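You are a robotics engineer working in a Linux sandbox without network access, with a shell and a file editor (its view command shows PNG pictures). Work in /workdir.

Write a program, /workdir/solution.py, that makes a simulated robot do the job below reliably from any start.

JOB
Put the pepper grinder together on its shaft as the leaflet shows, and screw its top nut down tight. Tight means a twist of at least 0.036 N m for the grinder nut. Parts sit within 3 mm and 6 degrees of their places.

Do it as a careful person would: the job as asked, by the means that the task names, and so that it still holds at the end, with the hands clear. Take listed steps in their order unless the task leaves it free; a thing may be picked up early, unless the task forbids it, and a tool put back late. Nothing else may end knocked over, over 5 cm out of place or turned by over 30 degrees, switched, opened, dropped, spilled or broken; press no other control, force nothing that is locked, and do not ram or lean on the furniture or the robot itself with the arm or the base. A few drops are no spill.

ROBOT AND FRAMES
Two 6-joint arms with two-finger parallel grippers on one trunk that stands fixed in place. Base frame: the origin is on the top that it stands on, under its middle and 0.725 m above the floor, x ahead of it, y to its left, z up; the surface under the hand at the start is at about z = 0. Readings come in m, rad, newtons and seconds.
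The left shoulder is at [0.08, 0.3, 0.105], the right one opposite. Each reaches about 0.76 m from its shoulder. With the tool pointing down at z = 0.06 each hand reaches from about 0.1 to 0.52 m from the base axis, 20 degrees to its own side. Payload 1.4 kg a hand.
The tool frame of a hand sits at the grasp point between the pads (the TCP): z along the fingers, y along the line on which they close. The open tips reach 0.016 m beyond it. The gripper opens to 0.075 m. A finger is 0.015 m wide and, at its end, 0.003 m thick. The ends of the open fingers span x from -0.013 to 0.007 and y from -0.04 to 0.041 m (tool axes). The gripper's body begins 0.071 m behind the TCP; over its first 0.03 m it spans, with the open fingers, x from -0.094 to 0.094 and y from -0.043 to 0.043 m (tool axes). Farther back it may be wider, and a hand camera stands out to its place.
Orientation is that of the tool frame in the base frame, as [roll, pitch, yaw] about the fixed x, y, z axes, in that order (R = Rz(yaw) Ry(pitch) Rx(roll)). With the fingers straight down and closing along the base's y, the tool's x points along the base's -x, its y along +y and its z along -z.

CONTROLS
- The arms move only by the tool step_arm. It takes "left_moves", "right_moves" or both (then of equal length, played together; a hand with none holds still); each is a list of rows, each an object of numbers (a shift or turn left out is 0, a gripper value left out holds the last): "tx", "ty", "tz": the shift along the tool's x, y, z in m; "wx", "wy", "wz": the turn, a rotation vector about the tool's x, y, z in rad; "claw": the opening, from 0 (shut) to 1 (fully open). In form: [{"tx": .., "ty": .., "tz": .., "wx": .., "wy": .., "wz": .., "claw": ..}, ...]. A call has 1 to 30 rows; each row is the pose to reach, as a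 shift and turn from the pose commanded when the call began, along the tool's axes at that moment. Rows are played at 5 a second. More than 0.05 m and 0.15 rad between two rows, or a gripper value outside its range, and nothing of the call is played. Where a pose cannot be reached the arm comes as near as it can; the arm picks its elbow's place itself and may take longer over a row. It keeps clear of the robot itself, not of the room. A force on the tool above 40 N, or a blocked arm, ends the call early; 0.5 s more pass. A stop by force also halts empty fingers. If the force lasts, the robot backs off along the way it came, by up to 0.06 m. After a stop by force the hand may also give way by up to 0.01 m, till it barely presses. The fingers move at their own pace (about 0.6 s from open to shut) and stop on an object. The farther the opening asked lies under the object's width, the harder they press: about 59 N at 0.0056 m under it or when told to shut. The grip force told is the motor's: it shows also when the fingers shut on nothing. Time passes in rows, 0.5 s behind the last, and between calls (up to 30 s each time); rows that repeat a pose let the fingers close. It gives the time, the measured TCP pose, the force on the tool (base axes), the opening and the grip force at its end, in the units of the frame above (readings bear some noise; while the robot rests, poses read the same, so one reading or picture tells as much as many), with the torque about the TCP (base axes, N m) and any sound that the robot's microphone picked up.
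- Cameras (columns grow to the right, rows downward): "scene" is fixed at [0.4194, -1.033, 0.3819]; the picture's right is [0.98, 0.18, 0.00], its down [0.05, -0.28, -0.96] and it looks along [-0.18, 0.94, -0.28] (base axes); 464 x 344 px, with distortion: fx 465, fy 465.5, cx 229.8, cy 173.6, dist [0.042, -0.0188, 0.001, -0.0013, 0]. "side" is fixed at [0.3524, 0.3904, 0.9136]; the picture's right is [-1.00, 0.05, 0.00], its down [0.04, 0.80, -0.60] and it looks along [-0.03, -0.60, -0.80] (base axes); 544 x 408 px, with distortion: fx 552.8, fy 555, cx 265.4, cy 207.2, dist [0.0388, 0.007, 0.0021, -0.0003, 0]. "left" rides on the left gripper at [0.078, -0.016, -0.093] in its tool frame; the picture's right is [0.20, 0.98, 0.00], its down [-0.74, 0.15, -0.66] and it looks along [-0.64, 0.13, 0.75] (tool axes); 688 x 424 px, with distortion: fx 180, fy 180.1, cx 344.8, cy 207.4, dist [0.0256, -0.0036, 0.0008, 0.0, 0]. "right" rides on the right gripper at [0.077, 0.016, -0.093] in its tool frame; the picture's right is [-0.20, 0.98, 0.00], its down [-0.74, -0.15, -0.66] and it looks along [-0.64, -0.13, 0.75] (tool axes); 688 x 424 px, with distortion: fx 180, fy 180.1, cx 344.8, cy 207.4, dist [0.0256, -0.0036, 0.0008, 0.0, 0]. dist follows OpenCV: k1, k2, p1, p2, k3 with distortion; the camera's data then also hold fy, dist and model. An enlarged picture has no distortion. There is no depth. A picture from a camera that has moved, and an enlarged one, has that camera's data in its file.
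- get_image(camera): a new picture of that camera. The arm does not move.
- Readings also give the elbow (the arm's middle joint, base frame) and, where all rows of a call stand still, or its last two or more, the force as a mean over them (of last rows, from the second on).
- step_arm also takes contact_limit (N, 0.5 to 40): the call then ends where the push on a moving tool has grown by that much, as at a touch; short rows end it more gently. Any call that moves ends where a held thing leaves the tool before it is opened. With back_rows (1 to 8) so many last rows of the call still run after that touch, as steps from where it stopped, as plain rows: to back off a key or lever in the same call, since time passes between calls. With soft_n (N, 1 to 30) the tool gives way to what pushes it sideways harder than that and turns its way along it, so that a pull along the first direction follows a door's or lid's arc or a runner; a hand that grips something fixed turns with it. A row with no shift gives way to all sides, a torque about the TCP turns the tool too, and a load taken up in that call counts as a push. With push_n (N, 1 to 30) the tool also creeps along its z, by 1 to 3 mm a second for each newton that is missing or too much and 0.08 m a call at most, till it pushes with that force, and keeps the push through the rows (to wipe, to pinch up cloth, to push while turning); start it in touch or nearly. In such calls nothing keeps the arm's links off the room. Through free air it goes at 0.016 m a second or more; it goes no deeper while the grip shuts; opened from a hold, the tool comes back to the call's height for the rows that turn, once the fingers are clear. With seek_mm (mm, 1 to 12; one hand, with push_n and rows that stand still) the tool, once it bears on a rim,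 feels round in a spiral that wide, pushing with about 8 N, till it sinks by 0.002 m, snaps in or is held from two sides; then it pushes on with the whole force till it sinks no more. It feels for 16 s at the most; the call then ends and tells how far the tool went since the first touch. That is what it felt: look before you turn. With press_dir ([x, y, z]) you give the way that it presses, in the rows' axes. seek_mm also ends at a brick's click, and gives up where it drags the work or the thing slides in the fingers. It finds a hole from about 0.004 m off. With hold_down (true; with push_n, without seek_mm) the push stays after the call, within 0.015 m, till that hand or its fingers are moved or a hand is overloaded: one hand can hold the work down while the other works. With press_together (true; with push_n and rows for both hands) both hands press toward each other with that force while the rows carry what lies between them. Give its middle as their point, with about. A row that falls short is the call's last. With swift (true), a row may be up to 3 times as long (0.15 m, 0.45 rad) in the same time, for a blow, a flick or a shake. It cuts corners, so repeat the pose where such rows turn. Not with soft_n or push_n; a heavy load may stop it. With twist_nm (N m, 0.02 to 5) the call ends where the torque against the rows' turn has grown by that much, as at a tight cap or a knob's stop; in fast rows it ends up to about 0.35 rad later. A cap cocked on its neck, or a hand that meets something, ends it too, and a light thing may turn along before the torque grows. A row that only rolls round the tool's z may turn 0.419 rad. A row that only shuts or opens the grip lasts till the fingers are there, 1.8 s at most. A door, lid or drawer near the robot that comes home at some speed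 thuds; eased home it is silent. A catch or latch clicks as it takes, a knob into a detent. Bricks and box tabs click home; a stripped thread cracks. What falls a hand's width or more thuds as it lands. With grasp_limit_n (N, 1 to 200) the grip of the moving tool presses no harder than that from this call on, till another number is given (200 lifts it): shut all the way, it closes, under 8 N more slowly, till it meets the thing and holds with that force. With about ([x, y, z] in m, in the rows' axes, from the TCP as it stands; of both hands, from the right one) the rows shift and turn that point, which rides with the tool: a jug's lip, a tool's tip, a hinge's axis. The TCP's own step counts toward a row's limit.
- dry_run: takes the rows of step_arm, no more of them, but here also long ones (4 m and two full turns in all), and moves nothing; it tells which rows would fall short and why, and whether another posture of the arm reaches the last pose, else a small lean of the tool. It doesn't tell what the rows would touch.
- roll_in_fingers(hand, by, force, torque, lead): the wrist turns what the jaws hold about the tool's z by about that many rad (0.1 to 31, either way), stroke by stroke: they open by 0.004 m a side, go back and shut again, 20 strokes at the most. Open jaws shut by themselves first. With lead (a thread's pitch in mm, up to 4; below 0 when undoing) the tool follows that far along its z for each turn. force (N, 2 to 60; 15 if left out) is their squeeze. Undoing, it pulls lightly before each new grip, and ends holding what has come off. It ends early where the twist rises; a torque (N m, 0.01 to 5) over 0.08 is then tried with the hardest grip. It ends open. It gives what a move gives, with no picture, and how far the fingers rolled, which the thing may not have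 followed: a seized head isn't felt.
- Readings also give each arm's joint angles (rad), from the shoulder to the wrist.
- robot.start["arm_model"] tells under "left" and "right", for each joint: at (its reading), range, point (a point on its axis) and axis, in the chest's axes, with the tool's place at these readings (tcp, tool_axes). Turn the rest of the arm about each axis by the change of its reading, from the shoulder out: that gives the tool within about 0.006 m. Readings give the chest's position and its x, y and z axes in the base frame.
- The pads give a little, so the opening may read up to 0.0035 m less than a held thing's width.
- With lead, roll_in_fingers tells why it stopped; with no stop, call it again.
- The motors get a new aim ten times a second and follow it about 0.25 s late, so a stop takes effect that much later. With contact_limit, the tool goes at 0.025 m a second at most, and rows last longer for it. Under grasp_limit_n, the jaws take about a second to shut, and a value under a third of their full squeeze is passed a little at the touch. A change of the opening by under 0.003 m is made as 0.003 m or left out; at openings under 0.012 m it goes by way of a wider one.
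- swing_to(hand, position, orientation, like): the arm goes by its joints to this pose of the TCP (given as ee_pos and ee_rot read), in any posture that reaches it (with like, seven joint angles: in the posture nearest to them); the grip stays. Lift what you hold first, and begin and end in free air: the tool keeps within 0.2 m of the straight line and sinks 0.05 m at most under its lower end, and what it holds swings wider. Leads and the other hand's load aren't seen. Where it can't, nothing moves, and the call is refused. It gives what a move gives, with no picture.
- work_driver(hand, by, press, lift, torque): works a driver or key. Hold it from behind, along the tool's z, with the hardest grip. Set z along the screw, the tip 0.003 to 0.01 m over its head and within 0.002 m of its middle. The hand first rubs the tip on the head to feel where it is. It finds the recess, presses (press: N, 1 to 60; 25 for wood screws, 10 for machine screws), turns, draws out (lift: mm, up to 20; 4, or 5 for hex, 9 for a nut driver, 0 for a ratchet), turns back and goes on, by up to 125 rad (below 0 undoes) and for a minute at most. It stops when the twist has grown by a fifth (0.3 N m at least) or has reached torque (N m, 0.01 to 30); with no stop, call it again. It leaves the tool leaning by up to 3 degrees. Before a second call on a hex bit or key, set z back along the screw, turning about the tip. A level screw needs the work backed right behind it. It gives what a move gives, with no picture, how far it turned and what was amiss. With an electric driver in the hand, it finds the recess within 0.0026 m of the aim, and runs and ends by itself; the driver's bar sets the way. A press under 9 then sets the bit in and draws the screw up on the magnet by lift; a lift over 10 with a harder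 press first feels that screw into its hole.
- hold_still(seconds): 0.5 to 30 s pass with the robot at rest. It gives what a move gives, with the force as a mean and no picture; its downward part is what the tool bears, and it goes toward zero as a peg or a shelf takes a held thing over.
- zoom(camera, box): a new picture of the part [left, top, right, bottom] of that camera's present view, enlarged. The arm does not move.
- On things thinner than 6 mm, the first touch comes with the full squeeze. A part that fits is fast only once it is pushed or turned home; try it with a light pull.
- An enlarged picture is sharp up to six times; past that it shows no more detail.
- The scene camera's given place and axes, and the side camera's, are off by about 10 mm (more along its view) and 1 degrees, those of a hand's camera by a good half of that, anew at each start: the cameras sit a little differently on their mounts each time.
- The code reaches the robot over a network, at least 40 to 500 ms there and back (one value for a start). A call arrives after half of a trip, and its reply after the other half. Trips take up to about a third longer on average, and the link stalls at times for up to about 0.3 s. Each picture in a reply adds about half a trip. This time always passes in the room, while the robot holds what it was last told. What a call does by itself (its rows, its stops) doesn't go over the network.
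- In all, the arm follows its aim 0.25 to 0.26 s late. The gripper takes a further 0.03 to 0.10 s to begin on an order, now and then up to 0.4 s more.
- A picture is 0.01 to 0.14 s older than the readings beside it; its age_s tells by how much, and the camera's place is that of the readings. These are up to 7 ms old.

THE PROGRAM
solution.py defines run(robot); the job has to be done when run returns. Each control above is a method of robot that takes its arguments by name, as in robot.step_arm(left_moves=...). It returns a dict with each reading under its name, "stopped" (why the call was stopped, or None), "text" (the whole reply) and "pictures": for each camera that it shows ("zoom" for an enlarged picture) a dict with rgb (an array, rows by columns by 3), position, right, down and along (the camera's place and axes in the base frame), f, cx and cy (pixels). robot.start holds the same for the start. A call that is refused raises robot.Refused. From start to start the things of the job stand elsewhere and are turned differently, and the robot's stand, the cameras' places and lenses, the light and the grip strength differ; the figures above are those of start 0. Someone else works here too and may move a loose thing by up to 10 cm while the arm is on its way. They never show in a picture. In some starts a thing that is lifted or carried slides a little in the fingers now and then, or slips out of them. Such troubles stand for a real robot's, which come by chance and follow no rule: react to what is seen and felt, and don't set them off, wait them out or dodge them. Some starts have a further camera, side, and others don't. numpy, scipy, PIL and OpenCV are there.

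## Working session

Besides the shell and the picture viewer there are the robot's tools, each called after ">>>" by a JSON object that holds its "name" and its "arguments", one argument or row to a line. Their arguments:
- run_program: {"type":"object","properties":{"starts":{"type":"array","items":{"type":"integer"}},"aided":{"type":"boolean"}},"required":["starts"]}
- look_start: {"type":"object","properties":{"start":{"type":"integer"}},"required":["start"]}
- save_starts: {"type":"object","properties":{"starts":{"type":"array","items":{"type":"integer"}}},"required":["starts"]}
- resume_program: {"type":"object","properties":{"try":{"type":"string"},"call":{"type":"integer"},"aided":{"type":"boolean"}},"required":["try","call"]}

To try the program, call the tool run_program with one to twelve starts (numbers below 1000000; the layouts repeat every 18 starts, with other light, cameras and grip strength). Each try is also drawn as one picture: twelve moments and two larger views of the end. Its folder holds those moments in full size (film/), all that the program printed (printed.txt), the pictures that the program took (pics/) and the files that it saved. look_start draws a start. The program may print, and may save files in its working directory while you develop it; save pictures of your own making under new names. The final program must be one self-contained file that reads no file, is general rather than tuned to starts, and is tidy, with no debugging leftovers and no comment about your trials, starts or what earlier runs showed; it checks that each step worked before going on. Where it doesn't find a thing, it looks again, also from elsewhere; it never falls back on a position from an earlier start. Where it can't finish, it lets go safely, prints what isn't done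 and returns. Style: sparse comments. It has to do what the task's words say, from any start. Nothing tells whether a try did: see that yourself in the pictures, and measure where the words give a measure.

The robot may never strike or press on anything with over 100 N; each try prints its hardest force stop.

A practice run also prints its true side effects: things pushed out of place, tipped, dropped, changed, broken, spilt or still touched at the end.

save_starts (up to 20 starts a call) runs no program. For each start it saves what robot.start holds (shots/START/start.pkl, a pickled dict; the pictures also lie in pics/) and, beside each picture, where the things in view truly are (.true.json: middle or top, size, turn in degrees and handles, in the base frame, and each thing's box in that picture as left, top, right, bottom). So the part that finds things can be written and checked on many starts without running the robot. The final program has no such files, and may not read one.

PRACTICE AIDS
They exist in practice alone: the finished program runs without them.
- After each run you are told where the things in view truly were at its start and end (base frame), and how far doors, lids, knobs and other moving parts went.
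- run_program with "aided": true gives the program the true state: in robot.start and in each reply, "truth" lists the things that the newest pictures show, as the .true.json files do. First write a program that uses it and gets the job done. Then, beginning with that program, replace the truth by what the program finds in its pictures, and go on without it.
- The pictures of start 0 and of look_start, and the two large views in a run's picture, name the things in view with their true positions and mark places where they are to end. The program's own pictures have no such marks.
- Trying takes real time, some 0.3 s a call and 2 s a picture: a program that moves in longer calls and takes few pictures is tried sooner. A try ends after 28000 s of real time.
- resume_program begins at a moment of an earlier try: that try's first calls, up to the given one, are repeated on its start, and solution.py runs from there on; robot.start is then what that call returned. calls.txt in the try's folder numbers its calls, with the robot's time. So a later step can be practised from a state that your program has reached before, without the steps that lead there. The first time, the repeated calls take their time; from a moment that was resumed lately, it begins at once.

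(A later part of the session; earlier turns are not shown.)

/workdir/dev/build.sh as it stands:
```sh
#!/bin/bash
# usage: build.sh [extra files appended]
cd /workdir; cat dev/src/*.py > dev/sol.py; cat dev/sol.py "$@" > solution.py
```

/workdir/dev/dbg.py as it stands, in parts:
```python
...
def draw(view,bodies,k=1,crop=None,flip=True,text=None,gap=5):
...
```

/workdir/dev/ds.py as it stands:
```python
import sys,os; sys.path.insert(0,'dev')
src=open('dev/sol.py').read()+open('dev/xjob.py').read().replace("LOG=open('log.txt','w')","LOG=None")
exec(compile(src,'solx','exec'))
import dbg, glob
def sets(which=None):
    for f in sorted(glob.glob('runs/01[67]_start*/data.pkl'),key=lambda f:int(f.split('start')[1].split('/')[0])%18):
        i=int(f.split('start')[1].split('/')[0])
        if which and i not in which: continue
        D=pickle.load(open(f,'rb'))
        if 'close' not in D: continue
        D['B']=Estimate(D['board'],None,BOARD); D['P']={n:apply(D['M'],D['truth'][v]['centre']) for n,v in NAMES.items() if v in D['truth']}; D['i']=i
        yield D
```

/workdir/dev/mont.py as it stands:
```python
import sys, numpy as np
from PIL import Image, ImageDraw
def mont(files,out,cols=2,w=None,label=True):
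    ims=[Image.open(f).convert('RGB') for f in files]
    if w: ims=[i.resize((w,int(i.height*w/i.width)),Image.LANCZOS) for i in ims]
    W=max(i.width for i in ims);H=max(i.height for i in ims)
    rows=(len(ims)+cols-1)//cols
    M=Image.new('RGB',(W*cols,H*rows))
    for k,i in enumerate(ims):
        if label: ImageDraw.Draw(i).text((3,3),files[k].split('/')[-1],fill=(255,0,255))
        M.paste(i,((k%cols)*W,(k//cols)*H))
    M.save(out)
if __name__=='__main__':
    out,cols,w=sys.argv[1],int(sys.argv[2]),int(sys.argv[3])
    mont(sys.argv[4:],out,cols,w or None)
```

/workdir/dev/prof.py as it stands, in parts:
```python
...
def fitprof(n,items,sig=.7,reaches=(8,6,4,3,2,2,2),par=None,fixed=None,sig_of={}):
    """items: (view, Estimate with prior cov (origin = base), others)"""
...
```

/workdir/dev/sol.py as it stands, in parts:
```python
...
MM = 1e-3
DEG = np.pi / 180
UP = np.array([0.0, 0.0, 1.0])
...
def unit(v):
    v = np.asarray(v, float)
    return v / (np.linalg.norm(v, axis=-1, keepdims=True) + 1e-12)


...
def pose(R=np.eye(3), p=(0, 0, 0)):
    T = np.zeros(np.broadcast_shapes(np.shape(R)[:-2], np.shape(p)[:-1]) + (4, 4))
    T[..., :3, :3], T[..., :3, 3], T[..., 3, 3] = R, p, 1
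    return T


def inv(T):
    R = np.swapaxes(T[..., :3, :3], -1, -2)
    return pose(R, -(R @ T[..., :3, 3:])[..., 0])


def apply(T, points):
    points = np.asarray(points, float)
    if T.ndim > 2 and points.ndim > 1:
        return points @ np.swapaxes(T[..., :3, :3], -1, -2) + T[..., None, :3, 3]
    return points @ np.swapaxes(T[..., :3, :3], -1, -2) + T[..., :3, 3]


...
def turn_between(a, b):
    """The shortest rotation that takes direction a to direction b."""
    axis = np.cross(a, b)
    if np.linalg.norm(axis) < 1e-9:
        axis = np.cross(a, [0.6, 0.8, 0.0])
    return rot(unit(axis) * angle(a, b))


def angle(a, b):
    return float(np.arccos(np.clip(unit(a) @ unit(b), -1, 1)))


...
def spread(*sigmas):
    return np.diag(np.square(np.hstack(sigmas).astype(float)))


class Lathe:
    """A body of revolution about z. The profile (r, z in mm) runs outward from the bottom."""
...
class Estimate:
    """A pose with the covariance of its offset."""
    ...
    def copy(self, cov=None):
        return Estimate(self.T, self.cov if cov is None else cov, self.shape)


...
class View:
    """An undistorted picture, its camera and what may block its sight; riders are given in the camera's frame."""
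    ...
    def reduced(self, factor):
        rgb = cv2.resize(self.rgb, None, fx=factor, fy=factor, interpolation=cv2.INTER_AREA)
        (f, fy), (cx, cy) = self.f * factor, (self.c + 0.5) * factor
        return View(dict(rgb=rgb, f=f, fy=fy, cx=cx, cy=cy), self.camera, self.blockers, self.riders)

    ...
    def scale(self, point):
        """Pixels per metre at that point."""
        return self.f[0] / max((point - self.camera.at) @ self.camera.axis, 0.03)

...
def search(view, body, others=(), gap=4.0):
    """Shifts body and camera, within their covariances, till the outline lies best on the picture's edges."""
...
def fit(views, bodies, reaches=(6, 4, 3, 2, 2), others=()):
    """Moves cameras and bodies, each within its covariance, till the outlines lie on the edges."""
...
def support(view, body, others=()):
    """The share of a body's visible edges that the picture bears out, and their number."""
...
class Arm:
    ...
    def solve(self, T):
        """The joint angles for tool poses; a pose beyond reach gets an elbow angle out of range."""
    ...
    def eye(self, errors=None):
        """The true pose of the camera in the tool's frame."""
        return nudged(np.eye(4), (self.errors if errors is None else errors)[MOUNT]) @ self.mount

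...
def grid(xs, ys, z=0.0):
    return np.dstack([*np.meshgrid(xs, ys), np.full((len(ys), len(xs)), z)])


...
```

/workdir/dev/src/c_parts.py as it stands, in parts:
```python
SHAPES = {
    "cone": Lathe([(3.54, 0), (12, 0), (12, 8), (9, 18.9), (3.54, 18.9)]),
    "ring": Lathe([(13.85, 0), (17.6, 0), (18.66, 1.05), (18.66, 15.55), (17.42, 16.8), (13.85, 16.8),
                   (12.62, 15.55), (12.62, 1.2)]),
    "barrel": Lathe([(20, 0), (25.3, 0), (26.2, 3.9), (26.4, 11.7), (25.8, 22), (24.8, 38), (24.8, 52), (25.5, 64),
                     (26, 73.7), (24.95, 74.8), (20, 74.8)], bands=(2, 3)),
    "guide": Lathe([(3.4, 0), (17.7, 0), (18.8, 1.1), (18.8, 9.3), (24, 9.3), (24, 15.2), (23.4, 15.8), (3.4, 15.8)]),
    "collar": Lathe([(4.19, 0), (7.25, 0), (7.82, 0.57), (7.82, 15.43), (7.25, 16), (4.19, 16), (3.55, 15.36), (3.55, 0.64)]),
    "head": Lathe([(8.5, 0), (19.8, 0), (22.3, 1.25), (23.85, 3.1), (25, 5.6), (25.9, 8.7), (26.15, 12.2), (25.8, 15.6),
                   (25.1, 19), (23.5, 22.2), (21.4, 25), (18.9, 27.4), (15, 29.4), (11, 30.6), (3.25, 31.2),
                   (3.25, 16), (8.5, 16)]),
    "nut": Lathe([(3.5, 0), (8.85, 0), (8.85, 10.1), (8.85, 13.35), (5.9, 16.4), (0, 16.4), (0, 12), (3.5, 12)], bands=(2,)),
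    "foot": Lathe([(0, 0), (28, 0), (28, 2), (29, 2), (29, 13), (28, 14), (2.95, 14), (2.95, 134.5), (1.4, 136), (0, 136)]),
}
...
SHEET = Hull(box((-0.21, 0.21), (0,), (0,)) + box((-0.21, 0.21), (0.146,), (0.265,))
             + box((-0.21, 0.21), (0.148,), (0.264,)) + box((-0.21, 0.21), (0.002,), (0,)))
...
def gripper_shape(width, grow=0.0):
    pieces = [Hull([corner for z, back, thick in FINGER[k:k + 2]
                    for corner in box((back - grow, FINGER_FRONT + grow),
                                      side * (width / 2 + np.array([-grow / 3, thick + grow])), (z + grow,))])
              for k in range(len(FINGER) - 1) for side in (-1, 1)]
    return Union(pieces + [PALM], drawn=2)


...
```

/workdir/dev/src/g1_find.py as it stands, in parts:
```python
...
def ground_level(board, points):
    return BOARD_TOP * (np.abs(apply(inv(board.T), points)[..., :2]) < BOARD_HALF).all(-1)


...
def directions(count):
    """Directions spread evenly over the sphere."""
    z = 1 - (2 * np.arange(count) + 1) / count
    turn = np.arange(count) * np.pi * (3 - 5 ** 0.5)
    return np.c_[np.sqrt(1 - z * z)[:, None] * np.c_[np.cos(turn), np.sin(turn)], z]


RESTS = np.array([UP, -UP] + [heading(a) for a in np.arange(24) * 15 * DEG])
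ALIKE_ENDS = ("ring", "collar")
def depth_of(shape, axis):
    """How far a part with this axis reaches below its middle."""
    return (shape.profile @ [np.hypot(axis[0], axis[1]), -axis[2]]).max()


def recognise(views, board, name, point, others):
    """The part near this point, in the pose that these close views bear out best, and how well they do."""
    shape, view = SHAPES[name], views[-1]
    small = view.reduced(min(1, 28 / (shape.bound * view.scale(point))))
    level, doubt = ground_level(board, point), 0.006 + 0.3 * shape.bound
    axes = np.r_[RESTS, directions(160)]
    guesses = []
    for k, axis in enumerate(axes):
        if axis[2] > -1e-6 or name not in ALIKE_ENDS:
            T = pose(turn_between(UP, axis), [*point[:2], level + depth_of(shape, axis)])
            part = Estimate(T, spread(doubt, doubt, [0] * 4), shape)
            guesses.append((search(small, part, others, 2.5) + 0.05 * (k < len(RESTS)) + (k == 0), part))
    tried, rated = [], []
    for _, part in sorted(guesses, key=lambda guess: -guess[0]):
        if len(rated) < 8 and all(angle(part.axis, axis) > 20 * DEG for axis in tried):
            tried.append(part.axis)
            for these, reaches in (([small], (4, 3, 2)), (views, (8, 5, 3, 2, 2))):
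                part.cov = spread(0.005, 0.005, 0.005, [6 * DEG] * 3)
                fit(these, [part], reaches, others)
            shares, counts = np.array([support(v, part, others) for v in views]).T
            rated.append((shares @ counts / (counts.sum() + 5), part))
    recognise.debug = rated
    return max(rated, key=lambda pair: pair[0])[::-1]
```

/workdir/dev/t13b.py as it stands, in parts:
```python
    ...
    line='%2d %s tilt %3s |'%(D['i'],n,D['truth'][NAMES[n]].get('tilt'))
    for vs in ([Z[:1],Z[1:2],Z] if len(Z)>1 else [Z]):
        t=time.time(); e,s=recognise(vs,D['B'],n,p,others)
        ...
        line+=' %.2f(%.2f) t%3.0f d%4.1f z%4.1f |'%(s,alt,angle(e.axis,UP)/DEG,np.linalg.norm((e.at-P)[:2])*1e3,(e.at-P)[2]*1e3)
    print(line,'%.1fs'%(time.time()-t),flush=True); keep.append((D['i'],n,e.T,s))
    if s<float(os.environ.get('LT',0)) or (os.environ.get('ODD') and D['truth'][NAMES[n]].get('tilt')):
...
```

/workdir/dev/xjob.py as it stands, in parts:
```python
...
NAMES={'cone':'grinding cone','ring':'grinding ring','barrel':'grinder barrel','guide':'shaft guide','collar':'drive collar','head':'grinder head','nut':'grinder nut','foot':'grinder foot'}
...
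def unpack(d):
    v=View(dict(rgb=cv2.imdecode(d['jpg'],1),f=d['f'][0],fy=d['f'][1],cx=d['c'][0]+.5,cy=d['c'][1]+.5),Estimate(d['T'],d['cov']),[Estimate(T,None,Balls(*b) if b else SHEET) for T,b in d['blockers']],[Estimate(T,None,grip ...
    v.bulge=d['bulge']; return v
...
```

```bash
cd /workdir && python dev/mont.py dev/m3.png 1 1800 dev/m.png dev/m2.png; grep -h "ring\|nut\|collar" runs/017_start33/log.txt runs/017_start14/log.txt | cut -c1-120
```

```text
ring 0 d 0.20 corr [ 0.12  0.33 -0.72  0.    0.18 -0.05] 0.79/552
ring 1 d 0.21 corr [-0.69  0.6  -0.87  0.08  0.31 -0.03] 0.79/300
collar 0 d 0.20 corr [-0.28 -0.47 -0.55 -0.1   0.17 -0.09] 0.87/479
collar 1 d 0.19 corr [ 0.65 -1.16 -1.05 -0.2   0.01 -0.3 ] 0.64/163
nut 0 d 0.18 corr [-0.17  0.53  0.9   0.16 -0.1   0.07] 0.72/519
nut 1 d 0.20 corr [-1.64 -0.01  0.62 -0.08  0.01  0.17] 0.62/177
ring 0 d 0.22 corr [-0.18  0.1   0.02 -0.11  0.08 -0.02] 0.83/495
ring 1 d 0.27 corr [ 1.04 -1.16 -0.22 -0.11 -0.01 -0.25] 0.76/297
collar 0 d 0.20 corr [ 0.93 -0.8   0.08 -0.1  -0.07 -0.21] 0.79/644
collar 1 d 0.23 corr [ 0.13 -0.45  0.16 -0.06  0.02 -0.01] 0.75/175
nut 0 d 0.21 corr [-0.29 -0.86  0.21 -0.01 -0.05  0.01] 0.80/275
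nut 1 d 0.21 corr [-1.08  2.15 -0.62 -0.05  0.07  0.36] 0.84/189
```

View /workdir/dev/m3.png

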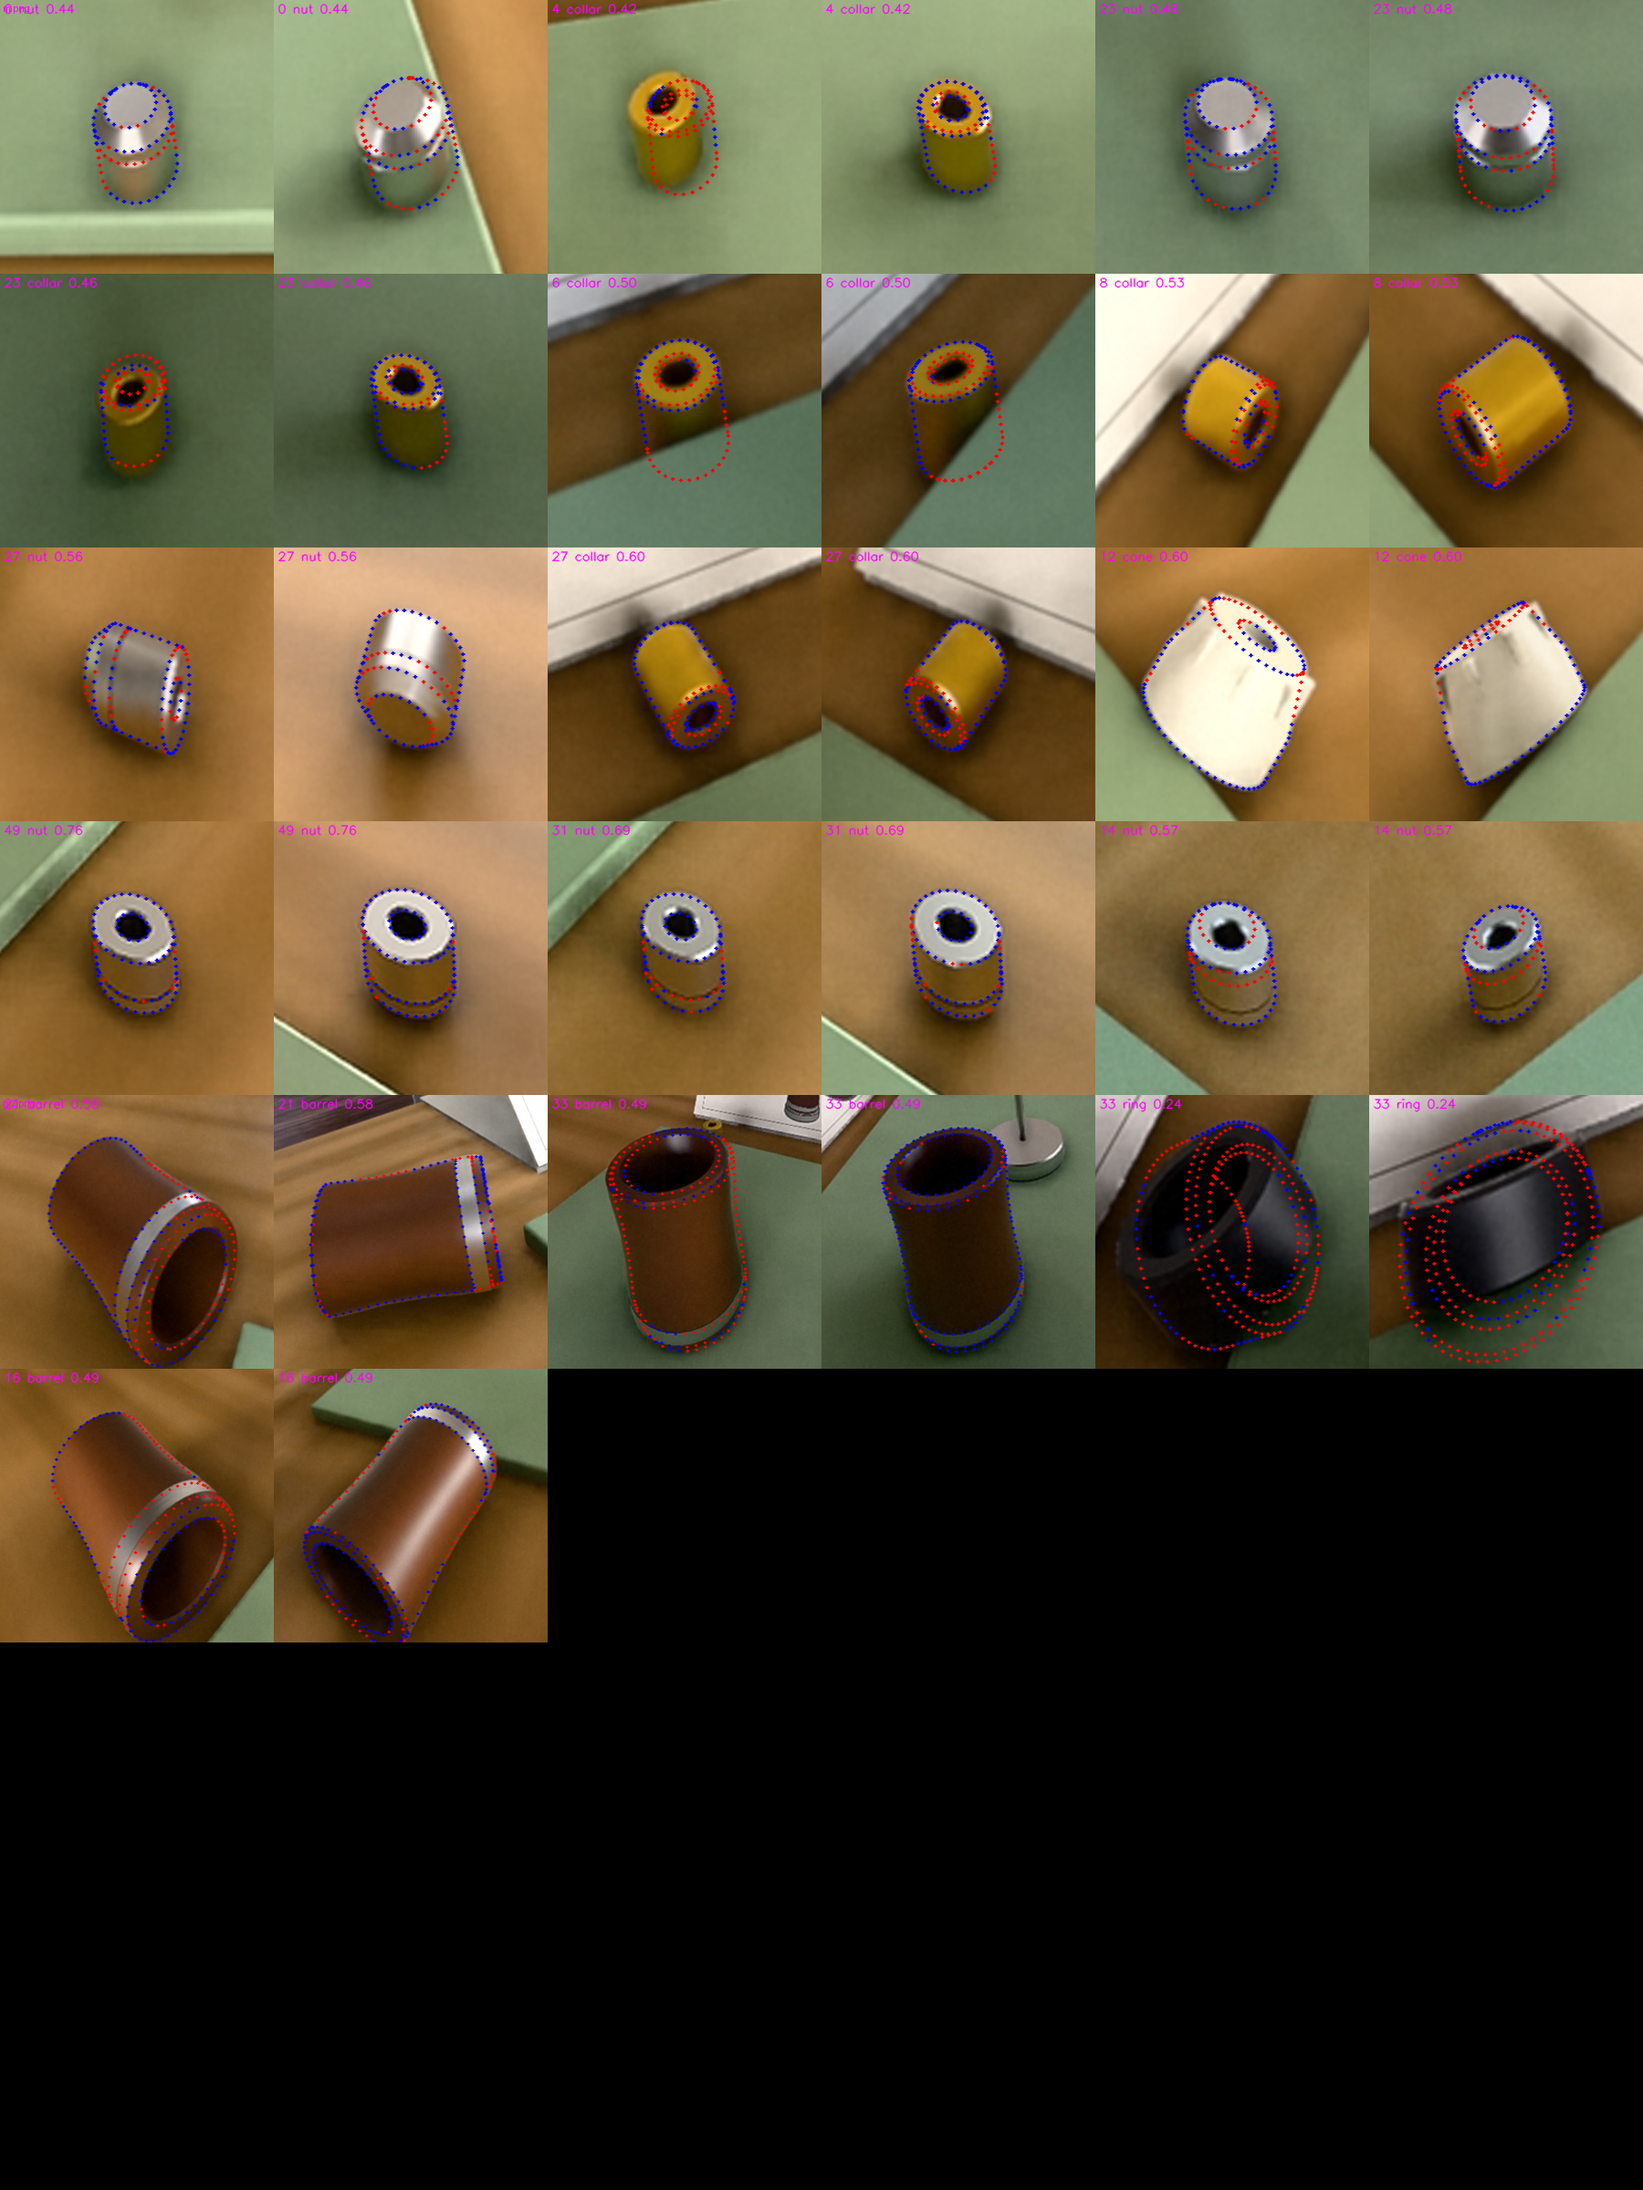

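```bash
cd /workdir && python - <<'E'
p='dev/src/g1_find.py'; s=open(p).read()
a=s.index('def recognise')
s=s[:a]+'''def recognise(views, board, name, point, others):
    """The part near this point, in the pose that these close views bear out best, and how well they do."""
    shape, cameras = SHAPES[name], [view.camera for view in views]
    small = [view.reduced(min(1, 28 / (shape.bound * view.scale(point)))) for view in views]
    level, doubt = ground_level(board, point), 0.007 + 0.3 * shape.bound
    guesses = []
    for k, axis in enumerate(np.r_[RESTS, directions(160)]):
        if axis[2] < -1e-6 and name in ALIKE_ENDS:
            continue
        T = pose(turn_between(UP, axis), [*point[:2], level + depth_of(shape, axis)])
        score, weight, pull = 0.04 * (k < len(RESTS)) + (k == 0), 0.01 * np.eye(3), 0.01 * T[:3, 3]
        for view in small:
            part = Estimate(T, spread(doubt, doubt, [0] * 4), shape)
            score += search(view, part, others, 2.5) / len(views)
            across = np.eye(3) - np.outer(*[unit(part.at - view.camera.at)] * 2)
            weight, pull = weight + across, pull + across @ part.at
        guesses.append((score, pose(T[:3, :3], np.linalg.solve(weight, pull))))
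    tried, rated = [], []
    for _, T in sorted(guesses, key=lambda guess: -guess[0]):
        if len(rated) < 8 and all(angle(T[:3, 2], axis) > 20 * DEG for axis in tried):
            tried.append(T[:3, 2])
            part = Estimate(T, None, shape)
            for these, reaches in ((small, (3, 2, 2)), (views, (6, 4, 3, 2, 2))):
                part.cov = spread(0.004, 0.004, 0.004, [6 * DEG] * 3)
                for view, camera in zip(these, cameras):
                    view.camera = camera.copy(spread([MM] * 3, [0] * 3))
                fit(these, [part], reaches, others)
            shares, counts = np.array([support(view, part, others) for view in views]).T
            rated.append((shares @ counts / (counts.sum() + 5), part))
    for view, camera in zip(views, cameras):
        view.camera = camera
    recognise.debug = rated
    return max(rated, key=lambda pair: pair[0])[::-1]
'''
open(p,'w').write(s)
for p in ('dev/t13.py','dev/t13b.py'):
    s=open(p).read().replace("for vs in ([Z[:1],Z[1:2],Z] if len(Z)>1 else [Z]):","for vs in [Z]:").replace("    print(line,'%.1fs'%(time.time()-t),flush=True)","    (print(line,'%.1fs'%(time.time()-t),flush=True) if s<.5 or s-alt<.1 or abs(angle(e.axis,UP)/DEG-(D['truth'][NAMES[n]].get('tilt') or 0))>4 or np.linalg.norm(e.at-P)>.0025 else 0)")
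    open(p,'w').write(s)
E
bash dev/build.sh; (python dev/t13.py collar,nut,cone > /tmp/a.txt 2>&1 &  python dev/t13b.py ring,barrel,head,guide > /tmp/b.txt 2>&1; wait); cat /tmp/a.txt /tmp/b.txt | sort -k2,2 -s | cut -c1-130
```

```text
19 barrel tilt   0 | 0.73(0.51) t  0 d 1.5 z-2.1 | 3.1s
 6 collar tilt   0 | 0.49(0.46) t  3 d 0.9 z-1.5 | 1.7s
 8 collar tilt  90 | 0.54(0.39) t 85 d 1.8 z 1.2 | 1.7s
12 collar tilt   0 | 0.61(0.43) t  4 d 0.6 z-1.3 | 1.6s
31 collar tilt   0 | 0.73(0.44) t  4 d 1.4 z-3.5 | 1.5s
14 collar tilt  90 | 0.51(0.48) t 51 d 3.6 z 6.0 | 1.4s
16 collar tilt   0 | 0.60(0.42) t  4 d 1.4 z-2.5 | 1.7s
35 collar tilt   0 | 0.71(0.43) t  1 d 1.6 z-2.6 | 1.7s
 6 head tilt   0 | 0.73(0.50) t  2 d 1.7 z-2.5 | 2.1s
 8 head tilt   0 | 0.76(0.58) t  4 d 1.5 z-3.5 | 1.9s
35 head tilt   0 | 0.76(0.63) t  2 d 4.0 z 1.2 | 1.9s
 0 nut tilt   0 | 0.49(0.39) t  1 d 0.4 z-0.4 | 2.3s
19 nut tilt   0 | 0.52(0.43) t  1 d 0.3 z-0.6 | 2.5s
21 nut tilt   0 | 0.51(0.44) t  1 d 0.6 z-0.1 | 2.5s
 4 nut tilt   0 | 0.55(0.45) t  1 d 0.7 z 0.1 | 2.7s
23 nut tilt   0 | 0.48(0.37) t  1 d 0.8 z 0.0 | 2.7s
 6 nut tilt   0 | 0.58(0.51) t  1 d 1.1 z 0.2 | 2.3s
 8 nut tilt   0 | 0.55(0.46) t  0 d 1.1 z-0.3 | 2.5s
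27 nut tilt  90 | 0.56(0.47) t 93 d 1.4 z-0.6 | 2.4s
29 nut tilt   0 | 0.58(0.52) t  1 d 0.7 z-0.3 | 2.6s
12 nut tilt   0 | 0.54(0.45) t  1 d 0.4 z-0.3 | 2.5s
33 nut tilt   0 | 0.56(0.49) t  1 d 0.5 z-0.3 | 2.6s
16 nut tilt   0 | 0.48(0.38) t  1 d 0.7 z-0.2 | 2.5s
35 nut tilt   0 | 0.47(0.39) t  2 d 0.5 z-0.2 | 2.2s
 6 ring tilt   0 | 0.66(0.27) t  0 d 3.3 z-3.4 | 2.4s
 8 ring tilt   0 | 0.65(0.31) t  1 d 1.3 z-2.5 | 2.4s
14 ring tilt   0 | 0.65(0.33) t  0 d 1.5 z-2.2 | 2.4s
33 ring tilt  30 | 0.40(0.21) t 37 d 9.6 z 5.2 | 2.3s
```

```bash
cd /workdir && cat > dev/t15.py <<'E'
from ds import *
import prof
name=sys.argv[1]
rec={}
for f in ('dev/rec_collar.pkl','dev/rec_ring.pkl'):
    rec.update({i:(T,s) for i,n,T,s in pickle.load(open(f,'rb')) if n==name})
items=[]; S=prof.SHAPES[name]
for D in sets():
    if D['i'] not in rec: continue
    T,s=rec[D['i']]; tilt=D['truth'][NAMES[name]].get('tilt') or 0
    if tilt not in (0,90,180) or abs(angle(T[:3,2],UP)/DEG-tilt)>6: continue
    ax=UP if tilt==0 else -UP if tilt==180 else unit(T[:3,2]*[1,1,0])
    for m,f,z in D['close']:
        if m!=name: continue
        d=dict(z); v=prof.View(dict(rgb=cv2.imdecode(d['jpg'],1),f=d['f'][0],fy=d['f'][1],cx=d['c'][0]+.5,cy=d['c'][1]+.5),prof.Estimate(d['T']))
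        zc=ground_level(D['B'],T[:3,3])+depth_of(S,ax)
        oth=[prof.Estimate(pose(p=q),None,prof.SHAPES[k]) for k,q in D['P'].items() if k!=name]+[prof.Estimate(D['board'],None,prof.BOARD)]
        cov=spread([.003,.003,5e-4],[3e-3,3e-3,.05])
        e=prof.Estimate(pose(turn_between(UP,ax),[*T[:2,3],zc]),cov,S); prof.search(v,e,oth); prof.fit([v],[e],(5,3,2),oth)
        if prof.support(v,e,oth)[0]<.4: continue
        items.append((v,prof.Estimate(e.T@pose(p=[0,0,-S.height/2]),cov),oth))
F=pickle.load(open('runs/011_start0/data.pkl','rb'))['fits']; hand=[]
for x in F:
    if name in x['name'] and ('lift' in x['name'] or 'tip' in x['name']):
        v=prof.View(dict(rgb=x['rgb'],f=x['f'][0],fy=x['f'][1],cx=x['c'][0]+.5,cy=x['c'][1]+.5),prof.Estimate(x['cam']),(),[prof.Estimate(T,None,prof.gripper_shape(w,.0006)) for T,w in x['riders']])
        T=[T for n,T in x['bodies'] if name in n][0]; oth=[prof.Estimate(T,None,prof.SHAPES['foot']) for n,T in x['bodies'] if 'foot' in n]
        hand.append((v,prof.Estimate(T@pose(p=[0,0,-S.height/2]),spread([.002]*3,[.03]*3)),oth))
odd=[it for it in items if it[1].axis[2]<.9]
items=hand[:2]+odd[::3][:4]+items
P={}
P['nut']=(dict(R=8.85,H=16.4,g=10.1,z1=13.35,rt=5.9,rh=3.3,cb=.3),lambda p:[(p['rh'],0),(p['R'],0),(p['R'],p['g']),(p['R'],p['z1']),(p['rt'],p['H']),(0,p['H']),(0,12),(p['rh'],12)],(2,),'R')
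P['collar']=(dict(R=7.82,H=16,c=.5,rh=3.4,cb=.5),lambda p:[(p['rh'],0),(p['R']-p['c'],0),(p['R'],p['c']),(p['R'],p['H']-p['c']),(p['R']-p['c'],p['H']),(p['rh'],p['H'])],(),'R')
P['ring']=(dict(R=18.66,H=16.8,c=1.1,ri=12.62,ci=1.2),lambda p:[(p['ri']+p['ci'],0),(p['R']-p['c'],0),(p['R'],p['c']),(p['R'],p['H']-p['c']),(p['R']-p['c'],p['H']),(p['ri']+p['ci'],p['H']),(p['ri'],p['H']-p['ci']),(p['ri'],p['ci'])],(),'R')
P['barrel']=(dict(R=26,Rb=26.2,H=74.8,b0=3.9,b1=11.7,r1=25.8,r2=24.8,r3=24.8,r4=25.5,c=1.1,ri=20,r0=26.4,rl=25.3),lambda p:[(p['ri'],0),(p['rl'],0),(p['Rb'],p['b0']),(p['r0'],p['b1']),(p['r1'],22),(p['r2'],38),(p['r3'],52),(p['r4'],64),(p['R'],p['H']-p['c']),(p['R']-p['c'],p['H']),(p['ri'],p['H'])],(2,3),'R')
S=prof.fitprof(name,items,par=P.get(name),fixed=['cb'],sig=.7,reaches=(4,3,3,2,2,2))
ims=[];ss=[]
for vw,b,o in items:
    e=prof.Estimate(b.T@pose(p=[0,0,S.height/2]),None,S); ss.append(prof.support(vw,e,o)[0])
    k=min(4,130/(S.bound*vw.scale(e.at)))
    if len(ims)<7: ims.append(dbg.draw(vw,[e],k=k,crop=(e.at,140),gap=12/k))
print(np.round(ss,2))
dbg.grid(ims,7,'dev/m_%s.png'%name)
E
(for n in nut ring; do python dev/t15.py $n; done > /tmp/a.txt 2>&1 & for n in collar barrel; do python dev/t15.py $n; done > /tmp/b.txt 2>&1; wait); cat /tmp/a.txt /tmp/b.txt; python dev/mont.py dev/m.png 1 1900 dev/m_nut.png dev/m_collar.png dev/m_ring.png dev/m_barrel.png
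```

```text
nut R=8.84(0.01) H=16.47(0.03) g=10.34(0.03) z1=13.45(0.03) rt=5.97(0.01) rh=3.19(0.04)
    [(3.19, 0.0), (8.84, 0.0), (8.84, 10.34), (8.84, 13.45), (5.97, 16.47), (0.0, 16.47), (0.0, 12.0), (3.19, 12.0)]
[0.74 0.79 0.49 0.77 0.74 0.56 0.44 0.51 0.53 0.61 0.64 0.61 0.49 0.54 0.55 0.49 0.49 0.6  0.57 0.54 0.58 0.49 0.57 0.63 0.66 0.55 0.61 0.56 0.51 0.77 0.77 0.73 0.77 0.74 0.72 0.57 0.57 0.49 0.49
 0.49 0.46]
ring R=18.55(0.01) H=16.85(0.02) c=1.21(0.01) ri=12.43(0.01) ci=1.15(0.01)
    [(13.58, 0.0), (17.34, 0.0), (18.55, 1.21), (18.55, 15.63), (17.34, 16.85), (13.58, 16.85), (12.43, 15.7), (12.43, 1.15)]
[0.75 0.74 0.74 0.75 0.74 0.77 0.73 0.77 0.71 0.72 0.74 0.74 0.66 0.68 0.66 0.71 0.68 0.67 0.74 0.73 0.81 0.77 0.74 0.77 0.72 0.75 0.78 0.81 0.77 0.8  0.71 0.66 0.72 0.69 0.68 0.76]
collar R=7.44(0.01) H=14.73(0.08) c=-0.08(0.05) rh=3.12(0.02)
    [(3.12, 0.0), (7.52, 0.0), (7.44, -0.08), (7.44, 14.81), (7.52, 14.73), (3.12, 14.73)]
[0.6  0.6  0.64 0.65 0.93 0.86 0.92 0.94 0.93 0.92 0.92 0.91 0.94 0.87 0.93 0.87 0.66 0.66 0.64 0.67 0.77 0.65 0.94 0.89 0.94 0.94 0.93 0.76 0.94 0.84 0.94 0.87 0.85 0.88 0.92 0.78 0.91 0.94]
barrel R=25.94(0.02) Rb=26.94(0.03) H=74.56(0.05) b0=4.73(0.04) b1=12.04(0.04) r1=25.67(0.04) r2=24.76(0.03) r3=24.80(0.03) r4=25.51(0.03) c=1.09(0.01) ri=19.99(0.02) r0=26.81(0.03) rl=25.46(0.04)
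    [(19.99, 0.0), (25.46, 0.0), (26.94, 4.73), (26.81, 12.04), (25.67, 22.0), (24.76, 38.0), (24.8, 52.0), (25.51, 64.0), (25.94, 73.47), (24.85, 74.56), (19.99, 74.56)]
[0.6  0.61 0.72 0.61 0.78 0.76 0.71 0.76 0.77 0.79 0.72 0.72 0.76 0.78 0.73 0.69 0.74 0.68 0.76 0.73 0.73 0.79 0.8  0.72 0.74 0.74 0.71 0.77 0.76 0.78 0.78 0.76 0.69 0.77 0.73 0.79 0.65 0.61 0.78
 0.78]
```

View /workdir/dev/m.png

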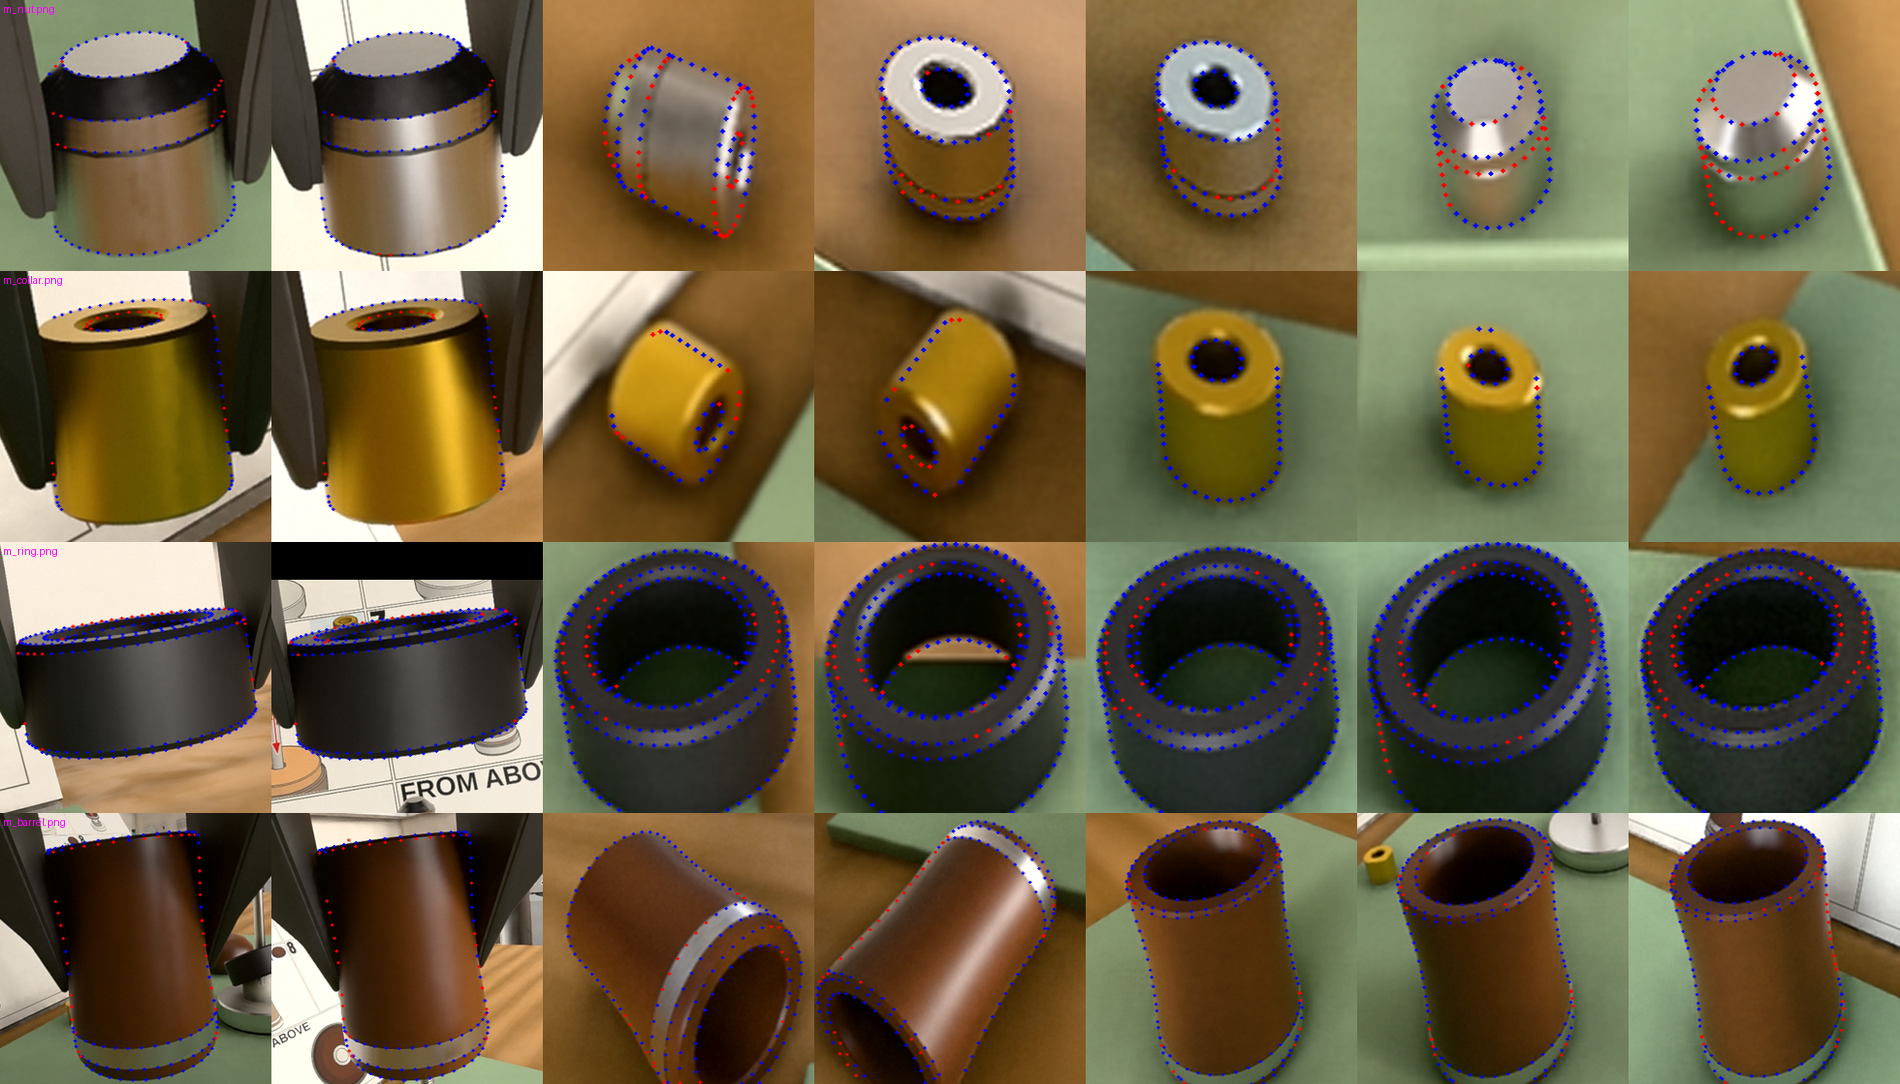

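```bash
cd /workdir && python - <<'E'
p='dev/src/c_parts.py'; s=open(p).read()
a=s.index('    "ring": Lathe'); b=s.index('    "guide": Lathe')
s=s[:a]+'''    "ring": Lathe([(13.65, 0), (17.4, 0), (18.6, 1.2), (18.6, 15.65), (17.4, 16.85), (13.65, 16.85), (12.5, 15.7), (12.5, 1.15)]),
    "barrel": Lathe([(20, 0), (25.4, 0), (26.8, 4.6), (26.75, 12), (25.7, 22), (24.8, 38), (24.8, 52), (25.5, 64),
                     (25.95, 73.6), (24.85, 74.7), (20, 74.7)], bands=(2, 3)),
'''+s[b:]
a=s.index('    "collar": Lathe'); b=s.index('    "head": Lathe')
s=s[:a]+'''    "collar": Lathe([(4.0, 0), (7.2, 0), (7.72, 0.52), (7.72, 15.28), (7.2, 15.8), (4.0, 15.8), (3.35, 15.15), (3.35, 0.65)]),
'''+s[b:]
a=s.index('    "nut": Lathe'); b=s.index('    "foot": Lathe')
s=s[:a]+'''    "nut": Lathe([(3.2, 0), (8.85, 0), (8.85, 10.3), (8.85, 13.45), (5.95, 16.45), (0, 16.45), (0, 12), (3.2, 12)], bands=(2,)),
'''+s[b:]
open(p,'w').write(s)
E
bash dev/build.sh; cat > dev/t16.py <<'E'
from ds import *
D=next(sets([33])); Z=[unpack(z) for m,f,z in D['close'] if m=='ring']
for z in Z: z.blockers[-1].T=D['leaflet']; z.camera.cov=None
P=D['P']['ring']; print(P,D['truth']['grinding ring'],apply(inv(D['board']),P),apply(inv(D['leaflet']),P))
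oth=[D['B']]
e,s=recognise(Z,D['B'],'ring',P,oth); print([(round(r,2),q.axis,(q.at-P)*1e3) for r,q in recognise.debug])
L=Estimate(D['leaflet'],None,SHEET)
dbg.grid([dbg.draw(z,[e,D['B'],L],k=1) for z in Z],2,'dev/m.png')
E
python dev/t16.py
```

```text
[ 0.6  -0.2   0.02] {'name': 'grinding ring', 'centre': [0.59, -0.21, 0.017], 'size': [0.038, 0.038, 0.017], 'yaw': -44.0, 'tilt': 30, 'foot_top_z': [0.0, 0.034]} [0.17 0.16 0.02] [ 0.17 -0.03  0.02]
[(np.float64(0.21), array([-0.02, -0.01,  1.  ]), array([-1.  , -0.38, -5.77])), (np.float64(0.2), array([0.46, 0.36, 0.81]), array([-35.84,   8.66,  23.07])), (np.float64(0.21), array([0.65, 0.48, 0.59]), array([ 7.78,  8.59, -5.59])), (np.float64(0.1), array([ 0.72, -0.7 ,  0.  ]), array([15.45, -4.27,  0.81])), (np.float64(0.09), array([-0.7 ,  0.71, -0.03]), array([15.78, -4.02,  0.33])), (np.float64(0.17), array([ 0.99, -0.12, -0.1 ]), array([ 3.86,  2.96, -0.71])), (np.float64(0.17), array([-0.99,  0.12,  0.1 ]), array([ 3.91,  3.  , -0.73])), (np.float64(0.21), array([-0.71,  0.06,  0.7 ]), array([-0.55,  0.1 , -3.42]))]
```

View /workdir/dev/m.png

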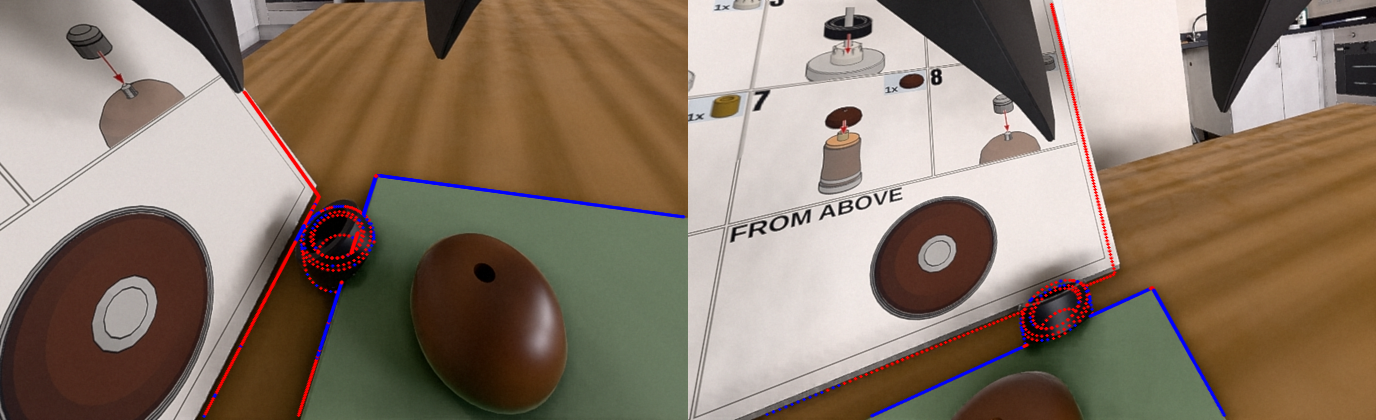

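```bash
cd /workdir && cat >> dev/t16.py <<'E'
shape=SHAPES['ring']; small=[v.reduced(min(1,28/(shape.bound*v.scale(P)))) for v in Z]
ims=[]
for a in (22,30,38):
    ax=D['board'][:3,:3]@[0,np.sin(a*DEG),np.cos(a*DEG)]
    for v in small:
        e=Estimate(pose(turn_between(UP,ax),P),spread(.013,.013,[0]*4),shape); s=search(v,e,oth,2.5); print(a,ax,'%.2f'%s,(e.at-P)*1e3)
        ims.append(dbg.draw(v,[e],k=5,crop=(P,190),gap=2.5))
dbg.grid(ims,6,'dev/m.png')
E
python dev/t16.py | tail -6
```

```text
22 [0.26 0.27 0.93] 0.54 [-1.45  2.22  0.  ]
22 [0.26 0.27 0.93] 0.46 [0.26 1.99 0.  ]
30 [0.35 0.36 0.87] 0.61 [-1.81  1.61  0.  ]
30 [0.35 0.36 0.87] 0.59 [ 0.21 -0.71  0.  ]
38 [0.43 0.44 0.79] 0.53 [-2.19  1.01  0.  ]
38 [0.43 0.44 0.79] 0.68 [  8.64 -12.79   0.  ]
```

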